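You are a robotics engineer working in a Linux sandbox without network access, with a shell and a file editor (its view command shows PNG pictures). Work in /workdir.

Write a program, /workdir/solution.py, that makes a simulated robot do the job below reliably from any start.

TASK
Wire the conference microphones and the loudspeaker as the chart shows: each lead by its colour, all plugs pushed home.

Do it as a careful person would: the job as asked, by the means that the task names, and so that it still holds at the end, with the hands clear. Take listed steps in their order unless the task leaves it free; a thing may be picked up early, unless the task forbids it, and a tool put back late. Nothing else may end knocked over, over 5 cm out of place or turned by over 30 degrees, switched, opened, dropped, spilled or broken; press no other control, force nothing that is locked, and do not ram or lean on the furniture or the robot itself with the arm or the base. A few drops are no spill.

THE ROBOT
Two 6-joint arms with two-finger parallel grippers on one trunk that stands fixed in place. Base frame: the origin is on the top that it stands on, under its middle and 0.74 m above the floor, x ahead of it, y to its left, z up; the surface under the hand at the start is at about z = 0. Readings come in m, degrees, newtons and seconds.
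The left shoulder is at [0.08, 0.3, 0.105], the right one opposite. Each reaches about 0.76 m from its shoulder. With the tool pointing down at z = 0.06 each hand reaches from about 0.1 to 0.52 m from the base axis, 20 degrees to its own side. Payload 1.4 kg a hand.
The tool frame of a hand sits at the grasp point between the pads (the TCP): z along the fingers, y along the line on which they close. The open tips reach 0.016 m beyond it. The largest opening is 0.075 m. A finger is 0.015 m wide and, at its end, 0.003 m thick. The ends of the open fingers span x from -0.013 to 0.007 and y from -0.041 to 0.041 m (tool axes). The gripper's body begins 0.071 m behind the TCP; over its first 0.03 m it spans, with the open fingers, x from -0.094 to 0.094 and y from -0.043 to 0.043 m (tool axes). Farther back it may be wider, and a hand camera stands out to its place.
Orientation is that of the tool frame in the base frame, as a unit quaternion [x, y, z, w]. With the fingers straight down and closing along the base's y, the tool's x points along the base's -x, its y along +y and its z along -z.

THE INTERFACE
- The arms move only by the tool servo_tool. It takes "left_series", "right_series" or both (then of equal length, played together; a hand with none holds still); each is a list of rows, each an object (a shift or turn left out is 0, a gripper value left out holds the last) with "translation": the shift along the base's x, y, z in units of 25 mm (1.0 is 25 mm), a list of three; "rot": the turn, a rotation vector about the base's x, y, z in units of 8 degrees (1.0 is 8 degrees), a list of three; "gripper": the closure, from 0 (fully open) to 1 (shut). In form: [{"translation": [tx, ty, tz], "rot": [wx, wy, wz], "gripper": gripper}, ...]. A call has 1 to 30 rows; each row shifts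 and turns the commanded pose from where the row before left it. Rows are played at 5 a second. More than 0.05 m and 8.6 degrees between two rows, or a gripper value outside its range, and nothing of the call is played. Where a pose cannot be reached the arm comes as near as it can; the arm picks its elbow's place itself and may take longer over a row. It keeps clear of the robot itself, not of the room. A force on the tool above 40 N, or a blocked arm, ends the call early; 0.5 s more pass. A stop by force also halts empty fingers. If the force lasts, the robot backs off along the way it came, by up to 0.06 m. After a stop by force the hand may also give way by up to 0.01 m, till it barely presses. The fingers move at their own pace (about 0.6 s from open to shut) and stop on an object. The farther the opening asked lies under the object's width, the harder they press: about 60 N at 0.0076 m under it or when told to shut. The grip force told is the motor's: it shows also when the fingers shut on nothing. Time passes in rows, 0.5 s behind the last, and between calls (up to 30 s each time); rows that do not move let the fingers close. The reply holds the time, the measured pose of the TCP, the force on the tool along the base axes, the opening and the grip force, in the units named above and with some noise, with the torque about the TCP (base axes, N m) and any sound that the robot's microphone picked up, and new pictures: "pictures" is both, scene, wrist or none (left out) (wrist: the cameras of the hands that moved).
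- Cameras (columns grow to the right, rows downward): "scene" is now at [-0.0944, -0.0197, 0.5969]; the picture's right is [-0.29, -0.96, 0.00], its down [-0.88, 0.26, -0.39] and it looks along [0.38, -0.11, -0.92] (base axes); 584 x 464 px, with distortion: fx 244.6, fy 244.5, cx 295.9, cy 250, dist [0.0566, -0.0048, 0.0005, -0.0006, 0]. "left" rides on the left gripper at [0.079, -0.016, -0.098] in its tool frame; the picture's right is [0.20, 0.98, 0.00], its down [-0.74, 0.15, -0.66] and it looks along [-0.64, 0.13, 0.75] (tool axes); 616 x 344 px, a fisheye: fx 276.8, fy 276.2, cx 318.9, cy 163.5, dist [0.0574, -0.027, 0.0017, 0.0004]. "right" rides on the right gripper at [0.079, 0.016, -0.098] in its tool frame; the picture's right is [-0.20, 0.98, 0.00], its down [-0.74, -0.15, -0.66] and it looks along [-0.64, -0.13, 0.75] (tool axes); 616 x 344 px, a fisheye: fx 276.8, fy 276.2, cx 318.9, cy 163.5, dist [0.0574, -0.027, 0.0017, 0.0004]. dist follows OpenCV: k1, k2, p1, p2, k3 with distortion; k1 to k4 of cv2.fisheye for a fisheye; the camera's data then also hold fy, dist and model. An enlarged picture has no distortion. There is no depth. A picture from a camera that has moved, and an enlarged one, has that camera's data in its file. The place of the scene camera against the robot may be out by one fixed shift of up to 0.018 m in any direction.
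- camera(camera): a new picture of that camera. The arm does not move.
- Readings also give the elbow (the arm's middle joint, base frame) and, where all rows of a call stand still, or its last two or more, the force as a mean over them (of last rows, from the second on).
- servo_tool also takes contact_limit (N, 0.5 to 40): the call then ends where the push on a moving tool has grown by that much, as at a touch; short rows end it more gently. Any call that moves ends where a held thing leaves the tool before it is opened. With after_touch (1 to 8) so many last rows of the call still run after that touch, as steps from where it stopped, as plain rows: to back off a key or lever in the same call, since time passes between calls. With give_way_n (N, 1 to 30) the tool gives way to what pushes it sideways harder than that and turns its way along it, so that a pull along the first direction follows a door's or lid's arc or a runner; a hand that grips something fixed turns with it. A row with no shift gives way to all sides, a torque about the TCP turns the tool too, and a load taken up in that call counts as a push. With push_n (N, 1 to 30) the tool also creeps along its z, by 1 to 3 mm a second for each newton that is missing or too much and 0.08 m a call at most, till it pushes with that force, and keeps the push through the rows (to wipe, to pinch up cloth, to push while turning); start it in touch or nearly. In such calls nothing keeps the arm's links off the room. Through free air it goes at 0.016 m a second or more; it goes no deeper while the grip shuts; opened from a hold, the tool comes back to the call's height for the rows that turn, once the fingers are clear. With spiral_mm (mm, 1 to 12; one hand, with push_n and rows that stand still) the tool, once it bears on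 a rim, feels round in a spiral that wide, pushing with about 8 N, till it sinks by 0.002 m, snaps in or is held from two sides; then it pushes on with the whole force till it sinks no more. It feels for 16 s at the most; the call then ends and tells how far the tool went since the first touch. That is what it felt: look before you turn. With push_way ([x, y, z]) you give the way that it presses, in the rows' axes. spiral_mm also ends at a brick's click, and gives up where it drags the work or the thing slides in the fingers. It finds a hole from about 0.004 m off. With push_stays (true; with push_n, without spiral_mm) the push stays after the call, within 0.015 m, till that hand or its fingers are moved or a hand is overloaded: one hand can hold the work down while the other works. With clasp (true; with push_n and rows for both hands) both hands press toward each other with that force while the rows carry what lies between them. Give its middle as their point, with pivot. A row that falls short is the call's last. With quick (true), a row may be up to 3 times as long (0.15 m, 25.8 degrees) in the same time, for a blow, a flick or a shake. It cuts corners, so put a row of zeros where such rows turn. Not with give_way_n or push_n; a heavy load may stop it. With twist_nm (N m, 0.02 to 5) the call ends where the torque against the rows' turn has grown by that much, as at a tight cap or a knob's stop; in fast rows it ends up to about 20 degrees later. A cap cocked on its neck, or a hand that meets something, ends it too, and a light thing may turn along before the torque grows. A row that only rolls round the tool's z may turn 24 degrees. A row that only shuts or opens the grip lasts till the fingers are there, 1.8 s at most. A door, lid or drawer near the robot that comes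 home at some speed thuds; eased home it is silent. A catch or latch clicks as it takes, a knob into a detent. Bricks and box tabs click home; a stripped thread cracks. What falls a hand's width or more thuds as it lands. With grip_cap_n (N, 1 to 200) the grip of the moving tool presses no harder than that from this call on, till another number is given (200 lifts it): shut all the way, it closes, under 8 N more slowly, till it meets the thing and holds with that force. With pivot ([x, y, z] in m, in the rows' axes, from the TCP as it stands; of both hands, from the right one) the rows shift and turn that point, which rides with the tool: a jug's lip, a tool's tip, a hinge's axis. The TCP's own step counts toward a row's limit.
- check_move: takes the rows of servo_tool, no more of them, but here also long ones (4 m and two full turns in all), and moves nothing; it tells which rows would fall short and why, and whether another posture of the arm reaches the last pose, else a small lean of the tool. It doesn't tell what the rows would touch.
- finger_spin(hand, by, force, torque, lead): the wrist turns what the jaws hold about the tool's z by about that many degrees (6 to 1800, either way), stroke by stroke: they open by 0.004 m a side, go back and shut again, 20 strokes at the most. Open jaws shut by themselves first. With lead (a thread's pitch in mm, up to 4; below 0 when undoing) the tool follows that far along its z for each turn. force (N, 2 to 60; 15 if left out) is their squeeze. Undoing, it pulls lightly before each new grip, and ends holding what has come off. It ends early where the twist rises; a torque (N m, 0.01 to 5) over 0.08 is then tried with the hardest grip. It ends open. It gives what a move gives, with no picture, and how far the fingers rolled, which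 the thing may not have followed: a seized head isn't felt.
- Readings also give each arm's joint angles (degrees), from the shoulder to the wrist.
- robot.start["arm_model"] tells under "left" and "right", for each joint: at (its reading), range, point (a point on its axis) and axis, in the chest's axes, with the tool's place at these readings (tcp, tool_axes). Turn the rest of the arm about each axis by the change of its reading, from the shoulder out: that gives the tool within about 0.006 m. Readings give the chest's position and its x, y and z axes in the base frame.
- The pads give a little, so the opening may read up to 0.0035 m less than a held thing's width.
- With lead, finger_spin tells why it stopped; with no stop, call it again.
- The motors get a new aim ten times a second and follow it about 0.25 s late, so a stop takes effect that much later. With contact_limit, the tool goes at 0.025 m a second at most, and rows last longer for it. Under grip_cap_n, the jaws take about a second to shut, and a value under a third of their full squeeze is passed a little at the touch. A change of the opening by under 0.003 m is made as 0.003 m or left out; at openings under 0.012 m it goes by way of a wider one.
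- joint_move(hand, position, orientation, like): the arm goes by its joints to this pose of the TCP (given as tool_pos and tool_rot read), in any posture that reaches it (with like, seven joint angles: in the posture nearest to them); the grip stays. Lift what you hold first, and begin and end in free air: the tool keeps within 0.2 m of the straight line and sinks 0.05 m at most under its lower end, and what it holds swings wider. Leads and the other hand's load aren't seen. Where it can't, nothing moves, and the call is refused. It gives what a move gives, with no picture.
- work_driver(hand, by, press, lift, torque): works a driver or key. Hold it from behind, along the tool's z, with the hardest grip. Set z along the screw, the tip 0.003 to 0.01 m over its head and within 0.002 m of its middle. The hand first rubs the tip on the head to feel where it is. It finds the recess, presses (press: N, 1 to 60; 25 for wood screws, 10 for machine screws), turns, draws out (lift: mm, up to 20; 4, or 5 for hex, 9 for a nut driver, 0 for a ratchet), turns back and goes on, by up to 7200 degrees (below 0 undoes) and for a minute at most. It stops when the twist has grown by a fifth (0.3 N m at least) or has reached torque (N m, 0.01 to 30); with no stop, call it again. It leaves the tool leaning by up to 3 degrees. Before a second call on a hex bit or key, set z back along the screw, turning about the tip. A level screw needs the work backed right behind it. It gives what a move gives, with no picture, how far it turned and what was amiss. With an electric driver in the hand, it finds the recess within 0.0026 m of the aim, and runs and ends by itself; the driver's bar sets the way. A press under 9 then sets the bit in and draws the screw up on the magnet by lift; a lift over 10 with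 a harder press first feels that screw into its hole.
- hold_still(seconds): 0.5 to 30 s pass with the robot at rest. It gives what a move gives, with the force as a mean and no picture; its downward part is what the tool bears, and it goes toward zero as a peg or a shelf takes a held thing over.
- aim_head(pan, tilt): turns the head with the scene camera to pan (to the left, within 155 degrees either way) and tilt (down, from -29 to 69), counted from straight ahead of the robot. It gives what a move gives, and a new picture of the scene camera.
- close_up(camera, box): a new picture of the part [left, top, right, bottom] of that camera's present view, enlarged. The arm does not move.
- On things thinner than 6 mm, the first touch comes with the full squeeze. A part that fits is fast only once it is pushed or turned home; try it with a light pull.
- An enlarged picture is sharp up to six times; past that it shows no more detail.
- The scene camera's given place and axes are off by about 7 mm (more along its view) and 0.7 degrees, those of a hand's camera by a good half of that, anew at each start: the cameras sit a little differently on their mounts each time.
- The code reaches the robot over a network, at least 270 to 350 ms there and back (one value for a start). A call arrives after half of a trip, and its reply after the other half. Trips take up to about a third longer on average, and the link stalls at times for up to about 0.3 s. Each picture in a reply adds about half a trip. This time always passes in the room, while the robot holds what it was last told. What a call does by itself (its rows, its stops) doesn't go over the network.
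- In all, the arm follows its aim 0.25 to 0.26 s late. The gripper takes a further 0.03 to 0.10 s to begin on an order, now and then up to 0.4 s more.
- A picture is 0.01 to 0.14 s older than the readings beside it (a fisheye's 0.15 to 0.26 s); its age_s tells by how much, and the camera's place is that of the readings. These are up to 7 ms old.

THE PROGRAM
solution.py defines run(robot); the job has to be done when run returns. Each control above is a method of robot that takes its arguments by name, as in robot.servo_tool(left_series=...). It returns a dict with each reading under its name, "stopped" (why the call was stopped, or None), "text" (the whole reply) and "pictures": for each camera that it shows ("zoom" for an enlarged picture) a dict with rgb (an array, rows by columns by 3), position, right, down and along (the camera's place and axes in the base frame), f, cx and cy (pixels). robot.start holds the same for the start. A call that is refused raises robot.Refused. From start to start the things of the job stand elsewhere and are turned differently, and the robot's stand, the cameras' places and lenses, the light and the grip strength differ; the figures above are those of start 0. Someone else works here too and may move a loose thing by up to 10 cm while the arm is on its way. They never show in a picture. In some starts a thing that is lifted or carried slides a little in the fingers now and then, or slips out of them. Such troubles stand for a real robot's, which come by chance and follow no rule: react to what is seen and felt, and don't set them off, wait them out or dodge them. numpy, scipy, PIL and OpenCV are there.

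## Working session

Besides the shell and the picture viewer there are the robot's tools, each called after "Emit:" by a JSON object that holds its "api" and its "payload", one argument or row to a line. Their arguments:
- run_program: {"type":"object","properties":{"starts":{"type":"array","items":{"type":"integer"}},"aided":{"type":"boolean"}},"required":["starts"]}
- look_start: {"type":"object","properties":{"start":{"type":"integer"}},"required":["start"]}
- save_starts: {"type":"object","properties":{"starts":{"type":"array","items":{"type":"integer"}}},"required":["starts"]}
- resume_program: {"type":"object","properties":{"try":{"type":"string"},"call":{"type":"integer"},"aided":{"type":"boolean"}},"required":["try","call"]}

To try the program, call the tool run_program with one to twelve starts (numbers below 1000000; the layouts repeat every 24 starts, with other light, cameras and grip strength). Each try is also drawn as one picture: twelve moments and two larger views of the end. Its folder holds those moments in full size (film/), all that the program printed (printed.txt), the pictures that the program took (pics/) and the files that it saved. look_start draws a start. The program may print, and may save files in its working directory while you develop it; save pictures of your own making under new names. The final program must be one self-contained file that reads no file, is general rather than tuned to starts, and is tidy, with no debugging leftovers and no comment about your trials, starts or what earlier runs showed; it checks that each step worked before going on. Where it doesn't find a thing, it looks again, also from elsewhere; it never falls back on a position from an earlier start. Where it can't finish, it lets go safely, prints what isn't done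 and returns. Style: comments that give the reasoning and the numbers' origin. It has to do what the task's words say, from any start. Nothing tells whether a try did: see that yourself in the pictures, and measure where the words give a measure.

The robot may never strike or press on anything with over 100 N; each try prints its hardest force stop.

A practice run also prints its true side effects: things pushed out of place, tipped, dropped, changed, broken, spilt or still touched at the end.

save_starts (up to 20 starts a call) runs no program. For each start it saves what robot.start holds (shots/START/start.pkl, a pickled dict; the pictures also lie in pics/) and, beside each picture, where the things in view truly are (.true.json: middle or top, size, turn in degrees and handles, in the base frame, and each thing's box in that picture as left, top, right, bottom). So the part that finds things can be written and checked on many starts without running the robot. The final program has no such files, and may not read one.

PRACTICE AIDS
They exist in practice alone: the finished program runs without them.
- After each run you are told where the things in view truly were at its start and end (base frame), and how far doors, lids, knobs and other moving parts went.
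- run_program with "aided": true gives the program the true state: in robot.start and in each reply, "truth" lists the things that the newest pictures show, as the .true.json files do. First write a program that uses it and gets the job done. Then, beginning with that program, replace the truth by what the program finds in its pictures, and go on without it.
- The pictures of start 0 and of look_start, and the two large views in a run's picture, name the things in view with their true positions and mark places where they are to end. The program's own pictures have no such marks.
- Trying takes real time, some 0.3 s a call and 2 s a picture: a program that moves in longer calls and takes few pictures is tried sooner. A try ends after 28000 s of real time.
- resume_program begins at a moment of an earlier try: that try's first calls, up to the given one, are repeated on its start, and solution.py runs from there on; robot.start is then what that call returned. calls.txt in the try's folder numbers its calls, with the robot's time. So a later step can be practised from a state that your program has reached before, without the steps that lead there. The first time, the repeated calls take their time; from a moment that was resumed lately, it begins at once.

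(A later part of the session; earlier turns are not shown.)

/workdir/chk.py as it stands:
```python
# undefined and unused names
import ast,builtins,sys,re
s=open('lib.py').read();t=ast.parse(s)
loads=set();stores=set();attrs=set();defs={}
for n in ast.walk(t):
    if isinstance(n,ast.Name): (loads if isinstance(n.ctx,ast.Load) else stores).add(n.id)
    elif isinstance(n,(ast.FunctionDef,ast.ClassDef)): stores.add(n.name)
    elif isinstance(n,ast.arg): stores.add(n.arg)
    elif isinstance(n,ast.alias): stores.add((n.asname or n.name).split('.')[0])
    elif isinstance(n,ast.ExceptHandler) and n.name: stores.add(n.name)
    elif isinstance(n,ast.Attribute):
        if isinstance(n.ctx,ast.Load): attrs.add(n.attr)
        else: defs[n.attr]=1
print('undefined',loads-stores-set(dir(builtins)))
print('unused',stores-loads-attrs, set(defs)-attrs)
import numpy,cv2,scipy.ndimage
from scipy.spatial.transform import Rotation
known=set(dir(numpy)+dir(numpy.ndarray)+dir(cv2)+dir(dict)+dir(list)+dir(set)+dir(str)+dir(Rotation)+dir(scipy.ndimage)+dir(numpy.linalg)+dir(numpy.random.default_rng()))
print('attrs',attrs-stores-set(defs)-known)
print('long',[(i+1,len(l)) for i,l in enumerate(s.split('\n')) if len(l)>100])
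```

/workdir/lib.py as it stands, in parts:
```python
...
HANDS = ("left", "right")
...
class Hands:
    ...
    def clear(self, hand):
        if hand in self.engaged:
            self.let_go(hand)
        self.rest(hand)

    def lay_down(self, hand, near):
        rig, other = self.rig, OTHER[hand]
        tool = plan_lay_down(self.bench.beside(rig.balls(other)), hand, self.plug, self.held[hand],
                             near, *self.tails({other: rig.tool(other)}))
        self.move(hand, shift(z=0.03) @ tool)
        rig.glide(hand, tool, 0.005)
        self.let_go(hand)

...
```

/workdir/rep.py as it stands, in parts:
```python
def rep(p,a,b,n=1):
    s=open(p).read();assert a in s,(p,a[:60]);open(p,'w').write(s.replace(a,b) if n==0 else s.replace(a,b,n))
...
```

```bash
cd /workdir && cat src/87_plugging.py src/90_job.py
```

```text
# ------------------------------------------------------------------------------------------------
# Plugging in
# ------------------------------------------------------------------------------------------------

# The tip comes down a little behind the hole, leaning so that its front corner is lowest, and is
# then drawn toward the robot till it drops in.  (Pushed the other way, the leaning hand would wedge
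# it against the plate.)  The nose's chamfer takes care of some 2.5 mm to either side.
TOUCH_DOWN = 6.5
# For each try: from how far aside the tip comes (mm), how far aside it feels (mm) and how far the
# plug leans (degrees).  The camera shows a plug's lean in the fingers only to within 6 degrees.
SWEEPS = ((45, 0, 9), (30, 0, 5), (-30, 1.5, 13), (0, -1.5, 9))
PUSHES = (20, 25, 32)  # newtons: push fits take up to 24, and the joints' friction swallows up to 8
# A cable that lies over the gripper's far corner slides off when that corner turns toward its other
# end and the hand steps away: mm toward the back, aside and up, then degrees of roll and of lean.
SHEDDING = np.array([(0, 0, 0, 0, 0), (-35, 40, 0, 55, 0), (-40, 80, 10, 55, 35),
                     (-50, 130, 25, 60, 35), (-55, 170, 35, 60, 35)])


class Plugging:
    """One plug's way into a socket.  Places are those of its tip in the socket's frame, in mm."""

    def __init__(self, hands, hand, key):
        self.hands, self.rig, self.bench, self.plug = hands, hands.rig, hands.bench, hands.plug
        self.hand, self.key = hand, key
        self.unit = replace(self.bench.units[key[0]])  # as this hand sees it, with its arm's errors
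        self.seat = plan_seat(self.bench, hand, self.plug, key, hands.held[hand])
        self.home = (PLUG_FACE - self.plug.tip) / MM
        far_end = ARM_BASE[OTHER[hand]] if hands.anchor is None else hands.anchor
        self.side = -np.sign(place(inverse(self.bench.socket(key)), far_end)[Y])  # free of cable
        self.snaps = self.rig.snaps  # those that had been heard before

    def tool_for(self, x, y, z, tilt=0):
        return (self.unit.socket(self.key[1]) @ shift(x * MM, y * MM, z * MM) @ turn(Y, tilt * DEG)
                @ shift(z=-self.home * MM) @ self.seat @ inverse(self.hands.held[self.hand]))

    def point(self):
        return place(self.hands.held[self.hand], [self.plug.tip, 0, 0])

    def tip(self):
        frame = inverse(self.unit.socket(self.key[1])) @ self.rig.tool(self.hand)
        return place(frame, self.point()) / MM

    def tilt(self):
        pose = inverse(self.unit.pose) @ self.rig.tool(self.hand) @ self.hands.held[self.hand]
        return -np.arcsin(pose[X, X]) / DEG

    def look(self, first=False):
        """Where the tip is, from one picture that shows both the plug and the unit."""
        rig, hand, unit = self.rig, self.hand, self.unit
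        view = hand_view(rig, hand, 0.45, 0.15)
        self.hands.check_hold(hand, view)
        pose = rig.tool(hand) @ self.hands.held[hand]
        covers = [*rig.finger_solids(hand),
                  place(pose, self.plug.body), place(pose, self.plug.nose)]
        guesses = (guesses_round(view, unit.pose, range(-36, 37, 12), (0, -5, 5)) if first
                   else guesses_round(view, unit.pose, (0, -7, 7)))
        doubt = (20, 20, 20, 4, 4, 4)
        rough = locate(view, unit, guesses, doubt, 0.04 if first else 0.015, covers).pose
        covers += self.bench.plug_bodies(replace(unit, pose=rough))
        fit = fit_outline(view, unit, rough, doubt, 4 * MM, covers)
        if fit.support < 0.45:
            raise Setback(f"the {hand} camera does not show {unit.name}")
        unit.pose = fit.pose
        return self.tip()

    def stroke(self, *stops):
        """Move through stops: (row, x, y, z, tilt, newtons toward the back, newtons upward)."""
        rows, *columns = np.array(stops).T
        all_rows = np.arange(rows[-1]) + 1
        x, y, z, tilt, *forces = (np.interp(all_rows, rows, each) for each in columns)
        with suppress(Setback):  # the next look shows how far it got
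            self.rig.stroke(self.hand, self.tool_for(x, y, z, tilt), self.point(),
                            np.transpose(forces) @ self.unit.pose[:3, [X, Z]].T)

    def press(self, force, tilt):
        with suppress(Setback):  # a blocked arm merely stops pressing
            self.rig.press(self.hand, self.point(), force, self.tool_for(0, 0, 0, tilt))

    def aim(self, aside, tilt):
        """Hover over the socket.  Coming from `aside` wipes a cable that lies there off it."""
        with suppress(Setback):
            self.rig.glide(self.hand, self.tool_for(-4, aside, 15), 0.008)
        self.rig.glide(self.hand, self.tool_for(TOUCH_DOWN, 0, 10, tilt), 0.008)
        for _ in range(5):
            if np.all(np.abs(self.look() - (TOUCH_DOWN, 0, 6)) < (2.5, 1.5, 6)):
                break
            self.rig.glide(self.hand, self.tool_for(TOUCH_DOWN, 0, 5, tilt), 0.008)

    def feel(self, y, tilt):
        """Feel for the hole along a line."""
        x, _, z = self.tip()
        self.stroke((0, x, y, z, tilt, 0, 0), (4, TOUCH_DOWN, y, -1, tilt, 0, 0),
                    (7, TOUCH_DOWN, y, -2, tilt, 0.5, -3))
        x, aside, z = self.look()
        # Metal on the plate has a friction of nearly 1, so the pull is stronger than the push.
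        for pull, push in ((3.5, 3), (5, 1.5)):
            if not self.is_in() and x > -1:
                self.stroke((0, x, aside, -1, tilt, 0, -push), (6, 0, y, -2, tilt, 2 - pull, -push),
                            (16, -7, y, -3, tilt, -pull, -push), (24, -3, y, -5, -tilt / 5, -1, -5))
                x, aside, z = self.look()

    def is_in(self):
        x, y, z = self.tip()
        return z < -2 and np.hypot(x, y) < 10

    def push_home(self, forces):
        """Straighten the plug, and rock it while pushing: it jams when it is 3 degrees off."""
        x, y, z = self.tip()
        self.stroke((0, x, y, z, self.tilt(), 0, -5), (8, x, y, min(z, self.home + 4), 0, 0, -8))
        for force, tilt in itertools.product(forces, (0, -2, -4, -2, 0, 2, 4, 2)):
            if self.rig.snaps == self.snaps:
                self.press(force, tilt)

    def is_home(self):
        """A plug that was not heard to snap is pulled: it comes out again unless it is home."""
        self.rig.relax(self.hand)
        if self.rig.snaps > self.snaps:
            return True
        self.withdraw()
        return self.is_deep()

    def is_deep(self):
        return self.look()[Z] < self.home + 2

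    def withdraw(self):
        """Pull straight out, more gently than would lift the unit."""
        x, y, z = self.tip()
        self.stroke((0, x, y, z, self.tilt(), 0, 2), (10, x, y, max(z, 0), 0, 0, 2),
                    (14, x, y, 12, 0, 0, 0))
        self.rig.relax(self.hand)

    def lookout(self):
        """The tool pose from which the hand first looks at the unit."""
        return self.tool_for(-50, 30 * self.side, 42)

    def rise(self):
        """Seen at a flat angle, a unit's top mirrors the chart."""
        self.rig.glide(self.hand, shift(z=0.015) @ self.rig.tool(self.hand))

    def insert(self):
        for aside, y, lean in SWEEPS:
            # A hand that leans by more than 53 degrees has its camera level with the unit's top.
            spare = 53 - np.arccos(self.hands.held[self.hand][Z, X]) / DEG
            tilt = 0 if self.plug.is_round else -min(lean, spare)
            if not self.is_in():
                self.aim(aside * self.side, tilt / 2)
                with suppress(Setback):
                    self.feel(y, tilt)
            if self.is_in():
                self.push_home(PUSHES)
            if self.is_home():
                return
        raise Setback(f"the {self.plug.colour} plug does not snap into {' '.join(self.key)}")

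    def run(self):
        """Put the plug in and push it home."""
        self.hands.move(self.hand, self.lookout())
        persist(self.look, True, recover=self.rise)
        try:
            self.insert()
            self.bench.found_home[self.key] = self.rig.pops
        except Setback:
            self.bench.found_home.pop(self.key, None)
            # A plug that is in is pushed again later: carrying it off would drag the unit.
            if not self.is_in():
                raise
        self.bench.plugged[self.key] = self.plug.colour

    def leave(self):
        """Let go and draw back.  A pull beyond the 2 N that friction shows is the cable's."""
        start = self.rig.tool(self.hand)
        for distance in (0.1, RETREAT - 0.1):
            self.hands.let_go(self.hand, distance)
            if self.rig.force(self.hand) @ start[:3, Z] > 3:
                return self.shed_cable(start @ shift(z=-0.05))

    def shed_cable(self, start):
        x, y, z, roll, lean = SHEDDING.T
        steps = self.unit.pose[:3, :3] @ [x, self.side * y, z] * MM
        tools = shift(*steps) @ start @ turn(Z, self.side * roll * DEG) @ turn(Y, lean * DEG)
        for tool in tools:
            with suppress(Setback):  # what is out of reach is left out
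                self.rig.visit(self.hand, [nearest_joints(self.hand, tool)], 0.012)

    def push_again(self):
        """Push home a plug that has been gripped in its socket."""
        self.look(first=True)
        self.push_home(PUSHES[:1] if self.is_deep() else PUSHES)
        self.rig.relax(self.hand)
        if self.rig.snaps == self.snaps and not self.is_deep():
            raise Setback(f"the {self.plug.colour} plug does not go home in {' '.join(self.key)}")
        self.bench.found_home[self.key] = self.rig.pops
# ------------------------------------------------------------------------------------------------
# The job
# ------------------------------------------------------------------------------------------------

TRIES = 10  # for each lead; after half of them the other leads get their turn first
LAST_CALL = 4500  # seconds, some three times what the job takes: after that no new try is begun


class Lead:
    """One try at plugging in those ends of a lead that are still loose."""

    def __init__(self, job, colour):
        self.rig, self.bench, self.lookout, self.hands = job.rig, job.bench, job.lookout, job.hands
        self.plug = self.hands.plug = Plug(colour)
        self.sockets, self.snags = job.sockets(colour), job.snags
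        self.bench.whim = min(job.tries[colour], 4)
        middle = np.mean([self.bench.socket(key)[:3, 3] for key in self.sockets], 0)
        self.front = np.r_[middle[:2] - 0.12 * self.bench.row[:2, X], PLUG_RADIUS]  # on the table
        self.note_anchor()

    def note_anchor(self):
        self.pops = self.rig.pops
        self.hands.anchor = next((place(self.bench.socket(key) @ SEATED, TAIL)
                                  for key in self.sockets if key in self.bench.plugged), None)

    def empty_sockets(self, worker):
        """That nearer the helper comes first: the hands will have to meet within a cable of it."""
        helper_base = ARM_BASE[OTHER[worker]]
        return sorted((key for key in self.sockets if key not in self.bench.plugged),
                      key=lambda key: length(self.bench.socket(key)[:3, 3] - helper_base))

    def pick_up(self, poses, onward):
        """Pick up one of some plugs; `onward` gives the cost of going on, by hand and part."""
        def plan(hand, pose):
            bench = self.bench.beside(self.rig.balls(OTHER[hand]))
            return plan_pick(bench, hand, self.plug, pose, onward[hand])

        pick = cheapest(plan(hand, pose) for hand in onward for pose in poses)
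        if pick.cost == np.inf:
            raise Setback(f"the {self.plug.colour} plug cannot be got at")
        self.lookout.duds.append(pick.pose[:3, 3])
        part = self.hands.pick(pick, plan)
        self.lookout.duds.pop()
        return pick.hand, part

    def fetch(self):
        """Get a plug into a hand that reaches the sockets, held for plugging; gives that hand."""
        bench, hands, plug = self.bench, self.hands, self.plug
        costs = {hand: bench.whim * RANDOM.random() + sum(plan_plugging(bench, hand, plug, key)[0]
                                                          for key in self.empty_sockets(hand))
                 for hand in HANDS}
        detour = DETOUR + min(costs.values())
        count = 2 if hands.anchor is None else 1
        poses = persist(self.lookout.loose_plugs, plug, self.front, count,
                        recover=self.lookout.change_view)
        hand, part = self.pick_up(poses, {
            hand: {"body": min(costs[hand], detour), "nose": costs[OTHER[hand]] + 1, "boot": detour}
            for hand in HANDS})
        if part == "nose":
            self.hand_over(OTHER[hand])
            return OTHER[hand]
        if part == "boot" or costs[hand] > detour:
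            raise Setback(f"the {plug.colour} plug has to be laid down better first")
        self.regrip(hand)
        return hand

    def final_grasp(self, worker):
        return plan_plugging(self.bench, worker, self.plug, self.empty_sockets(worker)[0])[1]

    def meeting(self, worker, vice, roll=0):
        """Where the worker can take a plug for plugging from the helper's grasp, the `vice`."""
        hold = turn(X, roll) @ self.final_grasp(worker)
        return plan_meeting(self.bench, self.plug, worker, hold, vice,
                            self.hands.anchor, self.front)

    def regrip(self, worker):
        """The worker, who holds a plug by its body, has the helper hold it and takes it anew."""
        hands, final = self.hands, self.final_grasp(worker)
        hands.pass_to(OTHER[worker], "nose", lambda hold: plan_regrip(
            self.bench, self.plug, worker, hold, final, hands.anchor, self.front))
        hands.pass_to(worker, "body", partial(self.meeting, worker))
        hands.rest(OTHER[worker])

    def hand_over(self, worker):
        """The helper, who has picked a plug up by its nose, gives it to the worker.

        If the helper's fingers are in the way of the plug's wide faces, it takes another round.
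        """
        hands, helper = self.hands, OTHER[worker]
        if self.plug.is_round or self.meeting(worker, inverse(hands.held[helper])).cost < 5:
            hands.pass_to(worker, "body", partial(self.meeting, worker))
            hands.rest(helper)
        else:
            hands.pass_to(worker, "body", partial(self.meeting, worker, roll=90 * DEG))
            self.regrip(worker)

    def fetch_far_end(self, worker):
        """Bring the other plug into the helper's hand.

        Left loose, it would be dragged up against the units, where no hand gets at it.  A free
        cable leaves it over 0.19 m behind the worker, one that is caught on a finger 0.15 m.
        If swaying the hand does not free that, it takes a new grip.
        """
        rig, hands, helper, colour = self.rig, self.hands, OTHER[worker], self.plug.colour
        curls, is_caught = [], False
        for _ in range(6):
            hands.clear(helper)
            hands.check_hold(worker, hand_view(rig, worker, 0.45, 0.15))
            tools, landing = persist(plan_lay_out, self.bench, worker, self.plug, curls)
            with suppress(Setback):
                hands.lay_out(worker, tools, is_caught)
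                pose, = self.lookout.loose_plugs(self.plug, landing[:3, 3], 1, further=0)
                if gap(pose, rig.tool(worker))[0] > 0.19:
                    if self.plug.is_round and pose[:3, X] @ landing[:3, X] < -0.5:
                        pose = pose @ turn(Z, np.pi)  # its cable has passed for its nose
                    curls.append(inverse(landing) @ pose)
                    return self.pick_up([pose], {helper: {"nose": 0}})
                self.snags[colour] += 1
                if self.snags[colour] > 3:
                    return self.fetch_knotted_end(worker, landing[:3, 3])
                if is_caught:
                    break
                is_caught = True
            self.bench.vary()
        raise Setback(f"the {helper} hand cannot get the other {colour} plug")

    def fetch_knotted_end(self, worker, spot):
        """A lead that stays short has a loose knot, as comes of lifting one whose ends lie crossed.

        The worker leans out of the way.  If the helper cannot get at the other plug's nose, it
        takes any part and draws the knot small.
        """
        rig, helper = self.rig, OTHER[worker]
        self.plug.leash = KNOTTED_LEASH
        rig.glide(worker, rig.tool(worker) @ turn(Y, -30 * DEG))
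        start = rig.tool(worker)[:3, 3]
        poses = self.lookout.loose_plugs(self.plug, (start + spot) / 2, 1, further=0)
        if self.pick_up(poses, {helper: {"nose": 0, "body": DETOUR, "boot": DETOUR}})[1] != "nose":
            way = 0.88 * spot + 0.12 * start + 0.015 * UP - rig.tool(helper)[:3, 3]
            rig.glide(helper, shift(*way) @ rig.tool(helper), 0.008)
            raise Setback(f"the {self.plug.colour} lead has a knot")

    def carry_both(self, plugging):
        worker, helper = plugging.hand, OTHER[plugging.hand]
        waiting = plan_waiting(self.bench, helper, self.hands.held[helper], plugging.key,
                               plugging.tool_for(0, 0, 0))
        self.hands.travel({worker: nearest_joints(worker, plugging.lookout()),
                           helper: nearest_joints(helper, waiting)})

    def plug_first(self, worker):
        plugging = Plugging(self.hands, worker, self.empty_sockets(worker)[0])
        persist(self.carry_both, plugging, recover=self.bench.vary)
        plugging.run()
        self.note_anchor()
        plugging.leave()
        self.hands.rest(worker)

    def plug_last(self, worker):
        """Not if the other plug may be out: it could then not be drawn from among the units."""
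        if self.rig.pops > self.pops:
            raise Setback("a plug has been heard to come out")
        key, = self.empty_sockets(worker)

        def plug_in():
            plugging = Plugging(self.hands, worker, key)
            plugging.run()
            return plugging

        def recover():
            self.regrip(worker)
            self.lookout.follow(self.bench.units[key[0]])

        persist(plug_in, recover=recover).leave()

    def reseat(self, key):
        """Grip a plug that stands proud of its socket, and push it home."""
        bench, hands, plug = self.bench, self.hands, self.plug
        del bench.plugged[key]  # for now it is nothing to keep clear of
        plans = {hand: plan_plugging(bench, hand, plug, key) for hand in HANDS}
        hand = min(HANDS, key=lambda hand: plans[hand][0])
        hold = plans[hand][1]
        try:
            seat = plan_seat(bench, hand, plug, key, inverse(hold))
            seen = hands.find(hand, bench.socket(key) @ seat, hold)
            hands.take(hand, hands.close_in(hand, seen, hold, SNUG_OPENING), "body")
            Plugging(hands, hand, key).push_again()
        finally:
            bench.plugged[key] = plug.colour
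            if hand in hands.engaged:
                hands.let_go(hand, RETREAT)

    def connect(self):
        worker = self.fetch()
        if self.hands.anchor is None:
            self.fetch_far_end(worker)
            self.plug_first(worker)
            self.hand_over(worker)
        self.plug_last(worker)

    def tidy_up(self):
        """Lay down what is still held, and fold the arms."""
        rig, hands = self.rig, self.hands
        holding = [hand for hand in hands.held if rig.grips(hand)]
        if gap(rig.tool("left"), rig.tool("right"))[0] < 0.07:  # both hold the same plug
            holding = holding[:1]
        for hand in sorted(HANDS, key=lambda hand: hand in holding):
            if hand in holding:
                with suppress(Setback):
                    hands.lay_down(hand, self.front)
            hands.clear(hand)


class Job:
    def __init__(self, robot):
        self.rig, self.bench = Rig(robot), Bench()
        self.lookout, self.hands = Lookout(self.rig, self.bench), Hands(self.rig, self.bench)
        self.wiring = {}  # (unit, socket) -> colour
        self.tries = Counter()  # by colour
        self.snags = Counter()  # how often each lead has not come out straight

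    def prepare(self):
        for hand in HANDS:
            persist(self.hands.fold, hand)
        for hand in HANDS:
            persist(self.hands.calibrate, hand)
        persist(self.lookout.find_units, recover=self.lookout.change_view)
        self.wiring = persist(self.lookout.read_chart, recover=self.lookout.change_view)

    def sockets(self, colour):
        return [key for key in self.wiring if self.wiring[key] == colour]

    def is_proud(self, key):
        """Whether a plug that is in may not be home.

        The head camera mostly tells a flat plug's height to within 1.2 mm, and a white one's half
        as well.  A cable behind the plug can add 4 mm, so it takes more to overrule the ear.
        """
        bench = self.bench
        doubt = (2.5 if self.wiring[key] == "white" else 1.2) * MM
        doubt += 4 * MM * (bench.found_home.get(key) == self.rig.pops)
        return key in bench.plugged and (key not in bench.found_home
                                         or bench.rises.get(key, 0) > doubt)

    def missing(self):
        return [key for key in self.wiring if key not in self.bench.plugged or self.is_proud(key)]

    def rank(self, colour):
        """The middle leads come first, which clears the table where the hands meet."""
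        return (self.tries[colour] // (TRIES // 2),
                sum(length(self.bench.socket(key)[:2, 3] - BETWEEN_ARMS)
                    for key in self.sockets(colour)))

    def work(self):
        while True:
            for unit in self.bench.units.values():
                self.lookout.review(unit)
            colour = min((self.wiring[key] for key in self.missing()), key=self.rank, default=None)
            if colour is None or self.tries[colour] == TRIES or self.rig.reading["t"] > LAST_CALL:
                return
            lead = Lead(self, colour)
            try:
                for key in filter(self.is_proud, lead.sockets):
                    lead.reseat(key)
                if any(key not in self.bench.plugged for key in lead.sockets):
                    lead.connect()
            except Setback as setback:
                print(f"Setback with the {colour} lead: {setback}")
            self.tries[colour] += 1
            persist(lead.tidy_up)


def run(robot):
    job = Job(robot)
    try:
        job.prepare()
        job.work()
    except Setback as setback:
        print(f"Cannot go on: {setback}")
    if not job.wiring:
        print("Not done: no lead is plugged in")
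    for key in job.missing():
        print(f"Not done: the {job.wiring[key]} lead is not home in {' '.join(key)}")
```

```bash
cd /workdir && ./build.sh && python chk.py && cmp solution.py lib.py && tail -14 solution.py && grep -nE "open\(|pickle|imwrite|truth|import os" solution.py; ls runs | tail -3; sed -n 1,140p src/85_hands.py
```

```text
undefined set()
unused {'_', '__init__'} set()
attrs {'Refused', 'query', 'equations', 'fun', 'default_rng', 'product'}
long []
            persist(lead.tidy_up)


def run(robot):
    job = Job(robot)
    try:
        job.prepare()
        job.work()
    except Setback as setback:
        print(f"Cannot go on: {setback}")
    if not job.wiring:
        print("Not done: no lead is plugged in")
    for key in job.missing():
        print(f"Not done: the {job.wiring[key]} lead is not home in {' '.join(key)}")
049_start738
049_start739
049_start741
# ------------------------------------------------------------------------------------------------
# Handling a plug
# ------------------------------------------------------------------------------------------------

# What the shut jaws read on each part, in mm: across the plug's y, across its z, and how far a
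# reading may be from that.  The pads give by about a millimetre.
FLAT_WIDTHS = {"body": (16.0, 14.1, 1.6), "nose": (10.5, 7.0, 1.6), "boot": (7.0, 7.0, 4.0)}
ROUND_WIDTHS = {"body": (13.2, 13.2, 1.3), "nose": (5.2, 5.2, 1.6), "boot": (7.0, 7.0, 4.0)}
FULL_SQUEEZE = 7.6 * MM  # the jaws press hardest when told to shut this far beyond what they hold


def turned_like(pose, other, angles):
    """A plug's pose, rolled by that one of some angles which brings it nearest to another."""
    options = pose @ turn(X, np.array(angles) * DEG)
    return options[(options[:, :3, :3] * other[:3, :3]).sum((1, 2)).argmax()]


def squared(held, angles):
    """A plug's pose in the tool frame after the jaws have centred it and squared it up."""
    pitch = np.arctan2(-held[Z, X], held[X, X])
    return turned_like(shift(held[X, 3], 0, held[Z, 3]) @ turn(Y, pitch), held, angles)


class Hands:
    def __init__(self, rig, bench):
        self.rig, self.bench = rig, bench
        self.plug = None  # the shape that is being handled
        self.anchor = None  # where its cable is fast, if the other end is in
        self.held = {}  # hand -> the plug's pose in its tool frame
        self.engaged = set()  # the hands whose fingers are round the plug, open or shut
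        self.mismatch = dict.fromkeys(HANDS, np.zeros(3))  # how far off a hand finds the other
        self.bias = dict.fromkeys(HANDS, np.zeros(3))  # and what the head camera has shown

    # -- moving ----------------------------------------------------------------------------------

    def fold(self, hand):
        """Lift a hand from where it starts and fold the arm, before the room is known."""
        rig = self.rig
        tool, q = rig.tool(hand), rig.joints(hand)
        out = length(tool[:2, 3] - ARM_BASE[hand][:2])
        rig.visit(hand, [rest_joints(q[0], out, min(tool[Z, 3] + 0.06, 0.3), 12 * DEG),
                         rest_joints(q[0], out, 0.3, 40 * DEG), rest_joints()])

    def calibrate(self, hand):
        """Find how the camera sits on a hand, against one background after another."""
        rig = self.rig
        for pitch, yaw in ((58, 0), (72, 0), (50, 0), (85, 0), (65, 20), (65, -20)):
            rig.visit(hand, [rest_joints(yaw * DEG, 0.24, 0.37, pitch * DEG)], opening=FULL_OPENING)
            backdrop = hand_view(rig, hand, 0.27, 0.07)
            sightings = []
            for opening in (0.04, 0.012):
                opening = rig.grip(hand, opening)
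                view = hand_view(rig, hand, 0.27, 0.07)
                sightings.append((view, rig.tool(hand), opening, fingertip_pixels(view, backdrop)))
            rig.grip(hand, FULL_OPENING)
            fix = None if any(s[-1] is None for s in sightings) else fit_mount(sightings)
            if fix is not None:
                rig.mount[hand] = fix @ rig.mount[hand]
                rig.visit(hand, [rest_joints()])
                return
        raise Setback(f"the {hand} camera does not show its fingertips")

    def tails(self, tools):
        """Where the cable leaves those plugs that are fast, with the hands at some tool poses."""
        tails = [place(tools[hand] @ self.held[hand], TAIL) for hand in tools if hand in self.held]
        return tails if self.anchor is None else [*tails, self.anchor]

    def travel(self, goals, opening=None):
        """Go to joint angles (by hand) on a free way; with a plug, slowly and within its cable."""
        rig = self.rig
        now = {hand: rig.joints(hand) for hand in HANDS}
        carrying = any(hand in self.held for hand in goals)

        def by_hand(postures):
            return dict(zip(goals, np.swapaxes(postures, 0, 1)))

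        def room(postures):
            q = now | by_hand(postures)
            balls = {hand: rig.balls(hand, q[hand]) for hand in HANDS}
            tools = {hand: tool_pose(hand, q[hand]) for hand in HANDS}
            tails, gaps = self.tails(tools), [ball_clearance(*balls.values())]
            for hand in goals:
                gaps += [self.bench.clearance(balls[hand]), foot_clearance(tools[hand])]
                if carrying and len(tails) == 2:  # the cable must not get caught behind the camera
                    gaps += [self.plug.leash + 0.04 - length(np.subtract(*tails)),
                             line_clearance(tools[hand], *tails) + 0.02]
            berths = [self.bench.berth(balls[hand]) for hand in goals]
            return np.column_stack([np.min(gaps, 0), np.min(berths, 0)])

        start, goal = (np.array([each[hand] for hand in goals]) for each in (now, goals))
        if np.abs(goal - start).max() > 1.5 * DEG:
            rig.follow(by_hand(plan_route(start, goal, room, 0.015 if carrying else 0.03)), opening)

    def move(self, hand, tool, opening=None):
        self.travel({hand: nearest_joints(hand, tool)}, opening)

    def rest(self, hand):
        persist(self.travel, {hand: rest_joints()})

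    def lay_out(self, hand, tools, is_caught):
        """Lift a lead clear of all others and lay it out straight, by way of some tool poses.

        The fingers first sway away from the cable, or they would scoop it up as they lean forward.
        A cable that `is_caught` behind a finger's root falls out when they sway the other way.
        """
        rig = self.rig
        top, *stops = joints_for(hand, tools)
        upright, *turning = plan_turn_about(self.bench, hand, rig.joints(hand), top,
                                            (-75, 30) if is_caught else (50,))
        self.travel({hand: upright})
        rig.visit(hand, turning, 0.02)
        self.travel({hand: top})
        rig.call("hold_still", seconds=2)  # for the lead to stop swinging
        rig.visit(hand, stops, 0.015)

    # -- gripping --------------------------------------------------------------------------------

    def look_at_plug(self, hand, guess, reach=0.012, is_lying=False):
        """The plug's fit in a hand's camera, when it may be `reach` from a guess.

        Of one that `is_lying` about, the head camera may have mixed up the sides or the ends.
        """
        view = hand_view(self.rig, hand, 0.3 + 5 * reach, 0.15)
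        seek = partial(seek_plug, view, self.plug, covers=self.rig.finger_solids(hand), reach=reach,
                       enough=0.8 if is_lying else 0.7)
        fit = seek(guess)
        if is_lying:
            axis, angle, chance = (Z, 180, 0.08) if self.plug.is_round else (X, 90, 0.02)
            other = seek(guess @ turn(axis, angle * DEG))
            fit = other if other.support > fit.support + chance else fit
        return fit if gap(fit.pose, guess)[0] < reach + 0.025 else Fit(guess, 0.0)

    def check_sight(self, hand, fit):
        if fit.support < 0.4:
            raise Setback(f"the {hand} camera does not show the {self.plug.colour} plug")
        return fit

    def find(self, hand, guess, hold, is_lying=False):
        """Stand off from a grasp and find the plug; should a finger hide it, step aside."""
        def trust(fit):  # one that does not lie about is turned as expected, to within 12 degrees
```

```bash
cd /workdir && sed -n 140,330p src/85_hands.py
```

```text
        def trust(fit):  # one that does not lie about is turned as expected, to within 12 degrees
            angle = gap(fit.pose, guess)[1] * (not is_lying)
            return fit.merit(guess) - 0.15 * ramp(angle, 12 * DEG, 24 * DEG)

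        tool = guess @ hold @ STAND_OFF
        self.move(hand, tool, LOOK_OPENING)
        fit = self.look_at_plug(hand, guess, 0.035, is_lying)
        for aside in np.copysign(0.025, (inverse(tool) @ fit.pose)[Y, 3]) * np.array([1, -1]):
            if trust(fit) < (0.6 if is_lying else 0.51):
                self.rig.glide(hand, tool @ shift(y=aside))
                fit = max(fit, self.look_at_plug(hand, guess, 0.035, is_lying), key=trust)
        return self.check_sight(hand, fit)

    def track(self, hand, before):
        """Look again after a short move.

        A poor fit, as with the cable right behind the plug, is mostly wrong in size and thus in
        distance.  That is therefore weighed against what the fit before has said.
        """
        fit = self.check_sight(hand, self.look_at_plug(hand, before.pose))
        eye = (self.rig.tool(hand) @ self.rig.mount[hand])[:3, 3]
        ray = fit.pose[:3, 3] - eye
        doubt = 0.8 * ramp(before.support - fit.support, 0.03, 0.2)
        pose = shift(*doubt * ray * (length(before.pose[:3, 3] - eye) / length(ray) - 1)) @ fit.pose
        if np.any(np.greater(gap(before.pose, pose), (0.03, 40 * DEG))):
            raise Setback(f"the plug has moved away from the {hand} hand")
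        return Fit(pose, max(fit.support, before.support - 0.04))

    def close_in(self, hand, seen, hold, opening, is_lying=False):
        """Steer the open jaws round a plug that was `seen` from afar; gives its pose."""
        rig = self.rig
        self.engaged.add(hand)
        fit, lift = Fit(seen.pose, seen.support - 0.15), 0
        # A lying plug dodges when a finger rests on its cable.  Any grip on its body will do then.
        limit = 4 if is_lying and (hold @ TIPS)[X, 3] < PLUG_FACE else 2.2

        def goal(back):
            final = off_table(self.plug, fit.pose, hold, opening) if is_lying else hold
            return shift(z=lift) @ fit.pose @ final @ shift(z=-back)

        for back, play in ((0.02, (5 * MM, 0.11 * opening, 6 * MM)), (0, (2 * MM, 3 * MM, 2 * MM))):
            for patience in (0.8, 1, 1.25, 1.5):
                if patience > 1:  # a fingertip that touches something would stick there
                    rig.glide(hand, goal(back + 8 * MM))
                rig.glide(hand, goal(back), 0.012 if back else 0.008, opening)
                if is_lying and rig.force(hand)[Z] > 3.5:  # the table is higher than it seems
                    lift = min(lift + 1.5 * MM, 3 * MM)
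                fit = self.track(hand, fit)
                miss = inverse(rig.tool(hand) @ TIPS) @ goal(back) @ TIPS
                miss = max(*np.abs(miss[:3, 3]) / play, length(to_vector(miss)[3:]) / (6 * DEG))
                if miss < patience:
                    break
            if miss > limit:
                raise Setback(f"the {hand} hand does not get to the plug")
        return fit.pose

    def take(self, hand, pose, part):
        """Shut the jaws on a part of the plug; their opening shows which way round it is.

        They are told to shut no further than gives their full squeeze.  Should the plug's body slip
        out, they do not crush the cable that follows it.
        """
        rig = self.rig
        held = inverse(rig.tool(hand)) @ pose
        *widths, leeway = (ROUND_WIDTHS if self.plug.is_round else FLAT_WIDTHS)[part]
        width = rig.grip(hand, max(min(widths) * MM - FULL_SQUEEZE, 0)) / MM
        off = np.abs(width - np.array(widths))
        if off.min() > leeway:
            raise Setback(f"the {hand} hand shut on {width:.1f} mm, not on a plug's {part}")
        self.hold(hand, squared(held, [90 * k for k in range(4) if off[k % 2] == off.min()]))

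    def hold(self, hand, held):
        self.held[hand] = held
        axis = place(held, grid(np.linspace(-0.03, self.plug.tip - 0.005, 7), 0, 0))
        self.rig.load[hand] = np.c_[axis, np.full(len(axis), PLUG_RADIUS)]

    def check_grip(self, hand):
        if hand not in self.held or not self.rig.grips(hand):
            raise Setback(f"the {hand} hand no longer holds the {self.plug.colour} plug")

    def check_hold(self, hand, view):
        """Follow a plug that has slid in the jaws: along the pads, or turning between them.

        Its own cable, or a glint, can draw a fit aside, so the pose from the time of the grip is
        kept unless another one fits clearly better.
        """
        self.check_grip(hand)
        tool, covers = self.rig.tool(hand), self.rig.finger_solids(hand)
        pose = tool @ self.held[hand]
        fit = fit_outline(view, self.plug, pose, (0.01, 0.1, 0.01, 0.01, 0.01, 0.01), 0, covers,
                          axes=tool)
        if fit.support < 0.85:
            pads = tool @ shift(z=0.01)
            turned = pads @ turn(Y, np.array([0, -15, 15, -30, 30]) * DEG) @ inverse(pads) @ pose
            slid = locate(view, self.plug, turned, (2, 0.1, 2, 0.01, 2, 0.01), 0.009, covers, tool)
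            if slid.support > max(fit.support + 0.1, 0.6):
                fit = slid
                self.hold(hand, inverse(tool) @ slid.pose)
        if fit.support < 0.3:
            raise Setback(f"the {self.plug.colour} plug is no longer in place in the fingers")

    def let_go(self, hand, distance=0.06):
        """Open the jaws and draw them back along the fingers, on which nothing can catch."""
        rig = self.rig
        if rig.opening(hand) < NEAR_OPENING - 10 * MM:
            persist(rig.grip, hand, NEAR_OPENING)
        self.held.pop(hand, None)
        self.engaged.discard(hand)
        rig.load[hand] = NO_LOAD
        path = joints_for(hand, rig.tool(hand) @ shift(z=-np.arange(0.01, distance + MM, 0.01)))
        steps = np.abs(np.diff(path, axis=0, prepend=path[:1])).max(1)
        path = path[np.maximum.accumulate(steps) < 8 * DEG]  # a wrist swayed far would swing round
        with suppress(Setback):  # the way on is planned from wherever the hand gets to
            rig.follow({hand: np.clip(path, JOINT_LOW, JOINT_HIGH)})

    def clear(self, hand):
        if hand in self.engaged:
            self.let_go(hand)
        self.rest(hand)

    def lay_down(self, hand, near):
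        rig, other = self.rig, OTHER[hand]
        tool = plan_lay_down(self.bench.beside(rig.balls(other)), hand, self.plug, self.held[hand],
                             near, *self.tails({other: rig.tool(other)}))
        self.move(hand, shift(z=0.03) @ tool)
        rig.glide(hand, tool, 0.005)
        self.let_go(hand)

    def pick(self, pick, plan):
        """Pick up a plug.  If from close by it proves to lie otherwise, `plan` makes a new pick."""
        rig, hand = self.rig, pick.hand
        expected, error = pick.pose[:3, 3], self.bias[hand]
        for _ in range(3):
            seen = self.find(hand, shift(*error) @ pick.pose, pick.grasp, is_lying=True)
            error = (seen.pose[:3, 3] - expected) * [1, 1, 0]
            angle = gap(seen.pose, pick.pose)[1]
            if angle < 16 * DEG:
                break
            pose = shift(*expected - seen.pose[:3, 3]) @ seen.pose
            pose[Z, 3] -= min(place(pose, self.plug.corners)[:, Z].min(), 0)
            other = plan(hand, pose)
            if other.cost < np.inf:
                pick = other
            elif angle < 26 * DEG:  # the arm's own error is up to 8 degrees of that
                break
            else:
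                raise Setback(f"the {hand} hand cannot get at the {self.plug.colour} plug")
        seen = self.close_in(hand, seen, pick.grasp, pick.opening, is_lying=True)
        self.take(hand, seen, pick.part)
        error = (seen[:3, 3] - expected) * [1, 1, 0]
        if length(error) < 0.045:  # else somebody has moved the plug
            self.bench.correct(0.25 * error)  # the head camera and this arm share the blame
            self.bias[hand] = 0.5 * error
        rig.glide(hand, shift(z=0.05) @ rig.tool(hand))
        return pick.part

    def pass_to(self, taker, part, plan):
        """A hand takes the plug from the other; `plan` gives a meeting for the giver's grasp."""
        rig, giver = self.rig, OTHER[taker]

        def meet():
            self.check_grip(giver)
            meeting = plan(inverse(self.held[giver]))
            if meeting.cost == np.inf:
                raise Setback("the hands cannot meet")
            held = turned_like(self.held[giver], inverse(meeting.grasps[giver]), self.plug.alike)
            self.move(giver, meeting.pose @ inverse(held))
            pose = rig.tool(giver) @ held
            self.plug.jaws = rig.finger_solids(giver, inverse(held))
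            try:
                seen = self.find(taker, shift(*self.mismatch[taker]) @ pose, meeting.grasps[taker])
                seen = self.close_in(taker, seen, meeting.grasps[taker], SNUG_OPENING)
            finally:
                self.plug.jaws = ()
            self.take(taker, seen, part)
            # A grip on the nose leaves no doubt which way round the body is, and thus how wide.
            if part == "body" and gap(rig.tool(taker) @ self.held[taker], seen)[1] > 45 * DEG:
                raise Setback(f"the cable has got between the {taker} hand's jaws")
            error = 0.8 * (seen - pose)[:3, 3]
            self.mismatch = {taker: error, giver: -error}

        def recover():
            self.clear(taker)
            self.check_grip(giver)
            with suppress(Setback):  # a plug that is held by its nose may be hidden by the fingers
                self.check_hold(giver, hand_view(rig, giver, 0.45, 0.15))
            self.bench.vary()

        persist(meet, recover=recover)
        self.let_go(giver)
```

```bash
cd /workdir && python - <<'E'
from rep import *
rep('src/90_job.py','''            holding = holding[:1]
        for hand in sorted(HANDS, key=lambda hand: hand in holding):
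            if hand in holding:
                with suppress(Setback):
                    hands.lay_down(hand, self.front)
            hands.clear(hand)
''','''            holding = holding[:1]
        stuck = []
        for hand in sorted(HANDS, key=lambda hand: hand in holding):
            if hand in holding:
                with suppress(Setback):
                    hands.lay_down(hand, self.front)
            try:
                hands.clear(hand)
            except Setback:  # the other hand has to let go all the same, and may be in the way
                stuck.append(hand)
        for hand in stuck:
            hands.clear(hand)
''')
E
./build.sh && python chk.py && cmp solution.py lib.py && cp solution.py final_050.py && rm -rf src_v11 && cp -r src src_v11
```

```text
undefined set()
unused {'_', '__init__'} set()
attrs {'query', 'Refused', 'equations', 'fun', 'default_rng', 'product'}
long []
```

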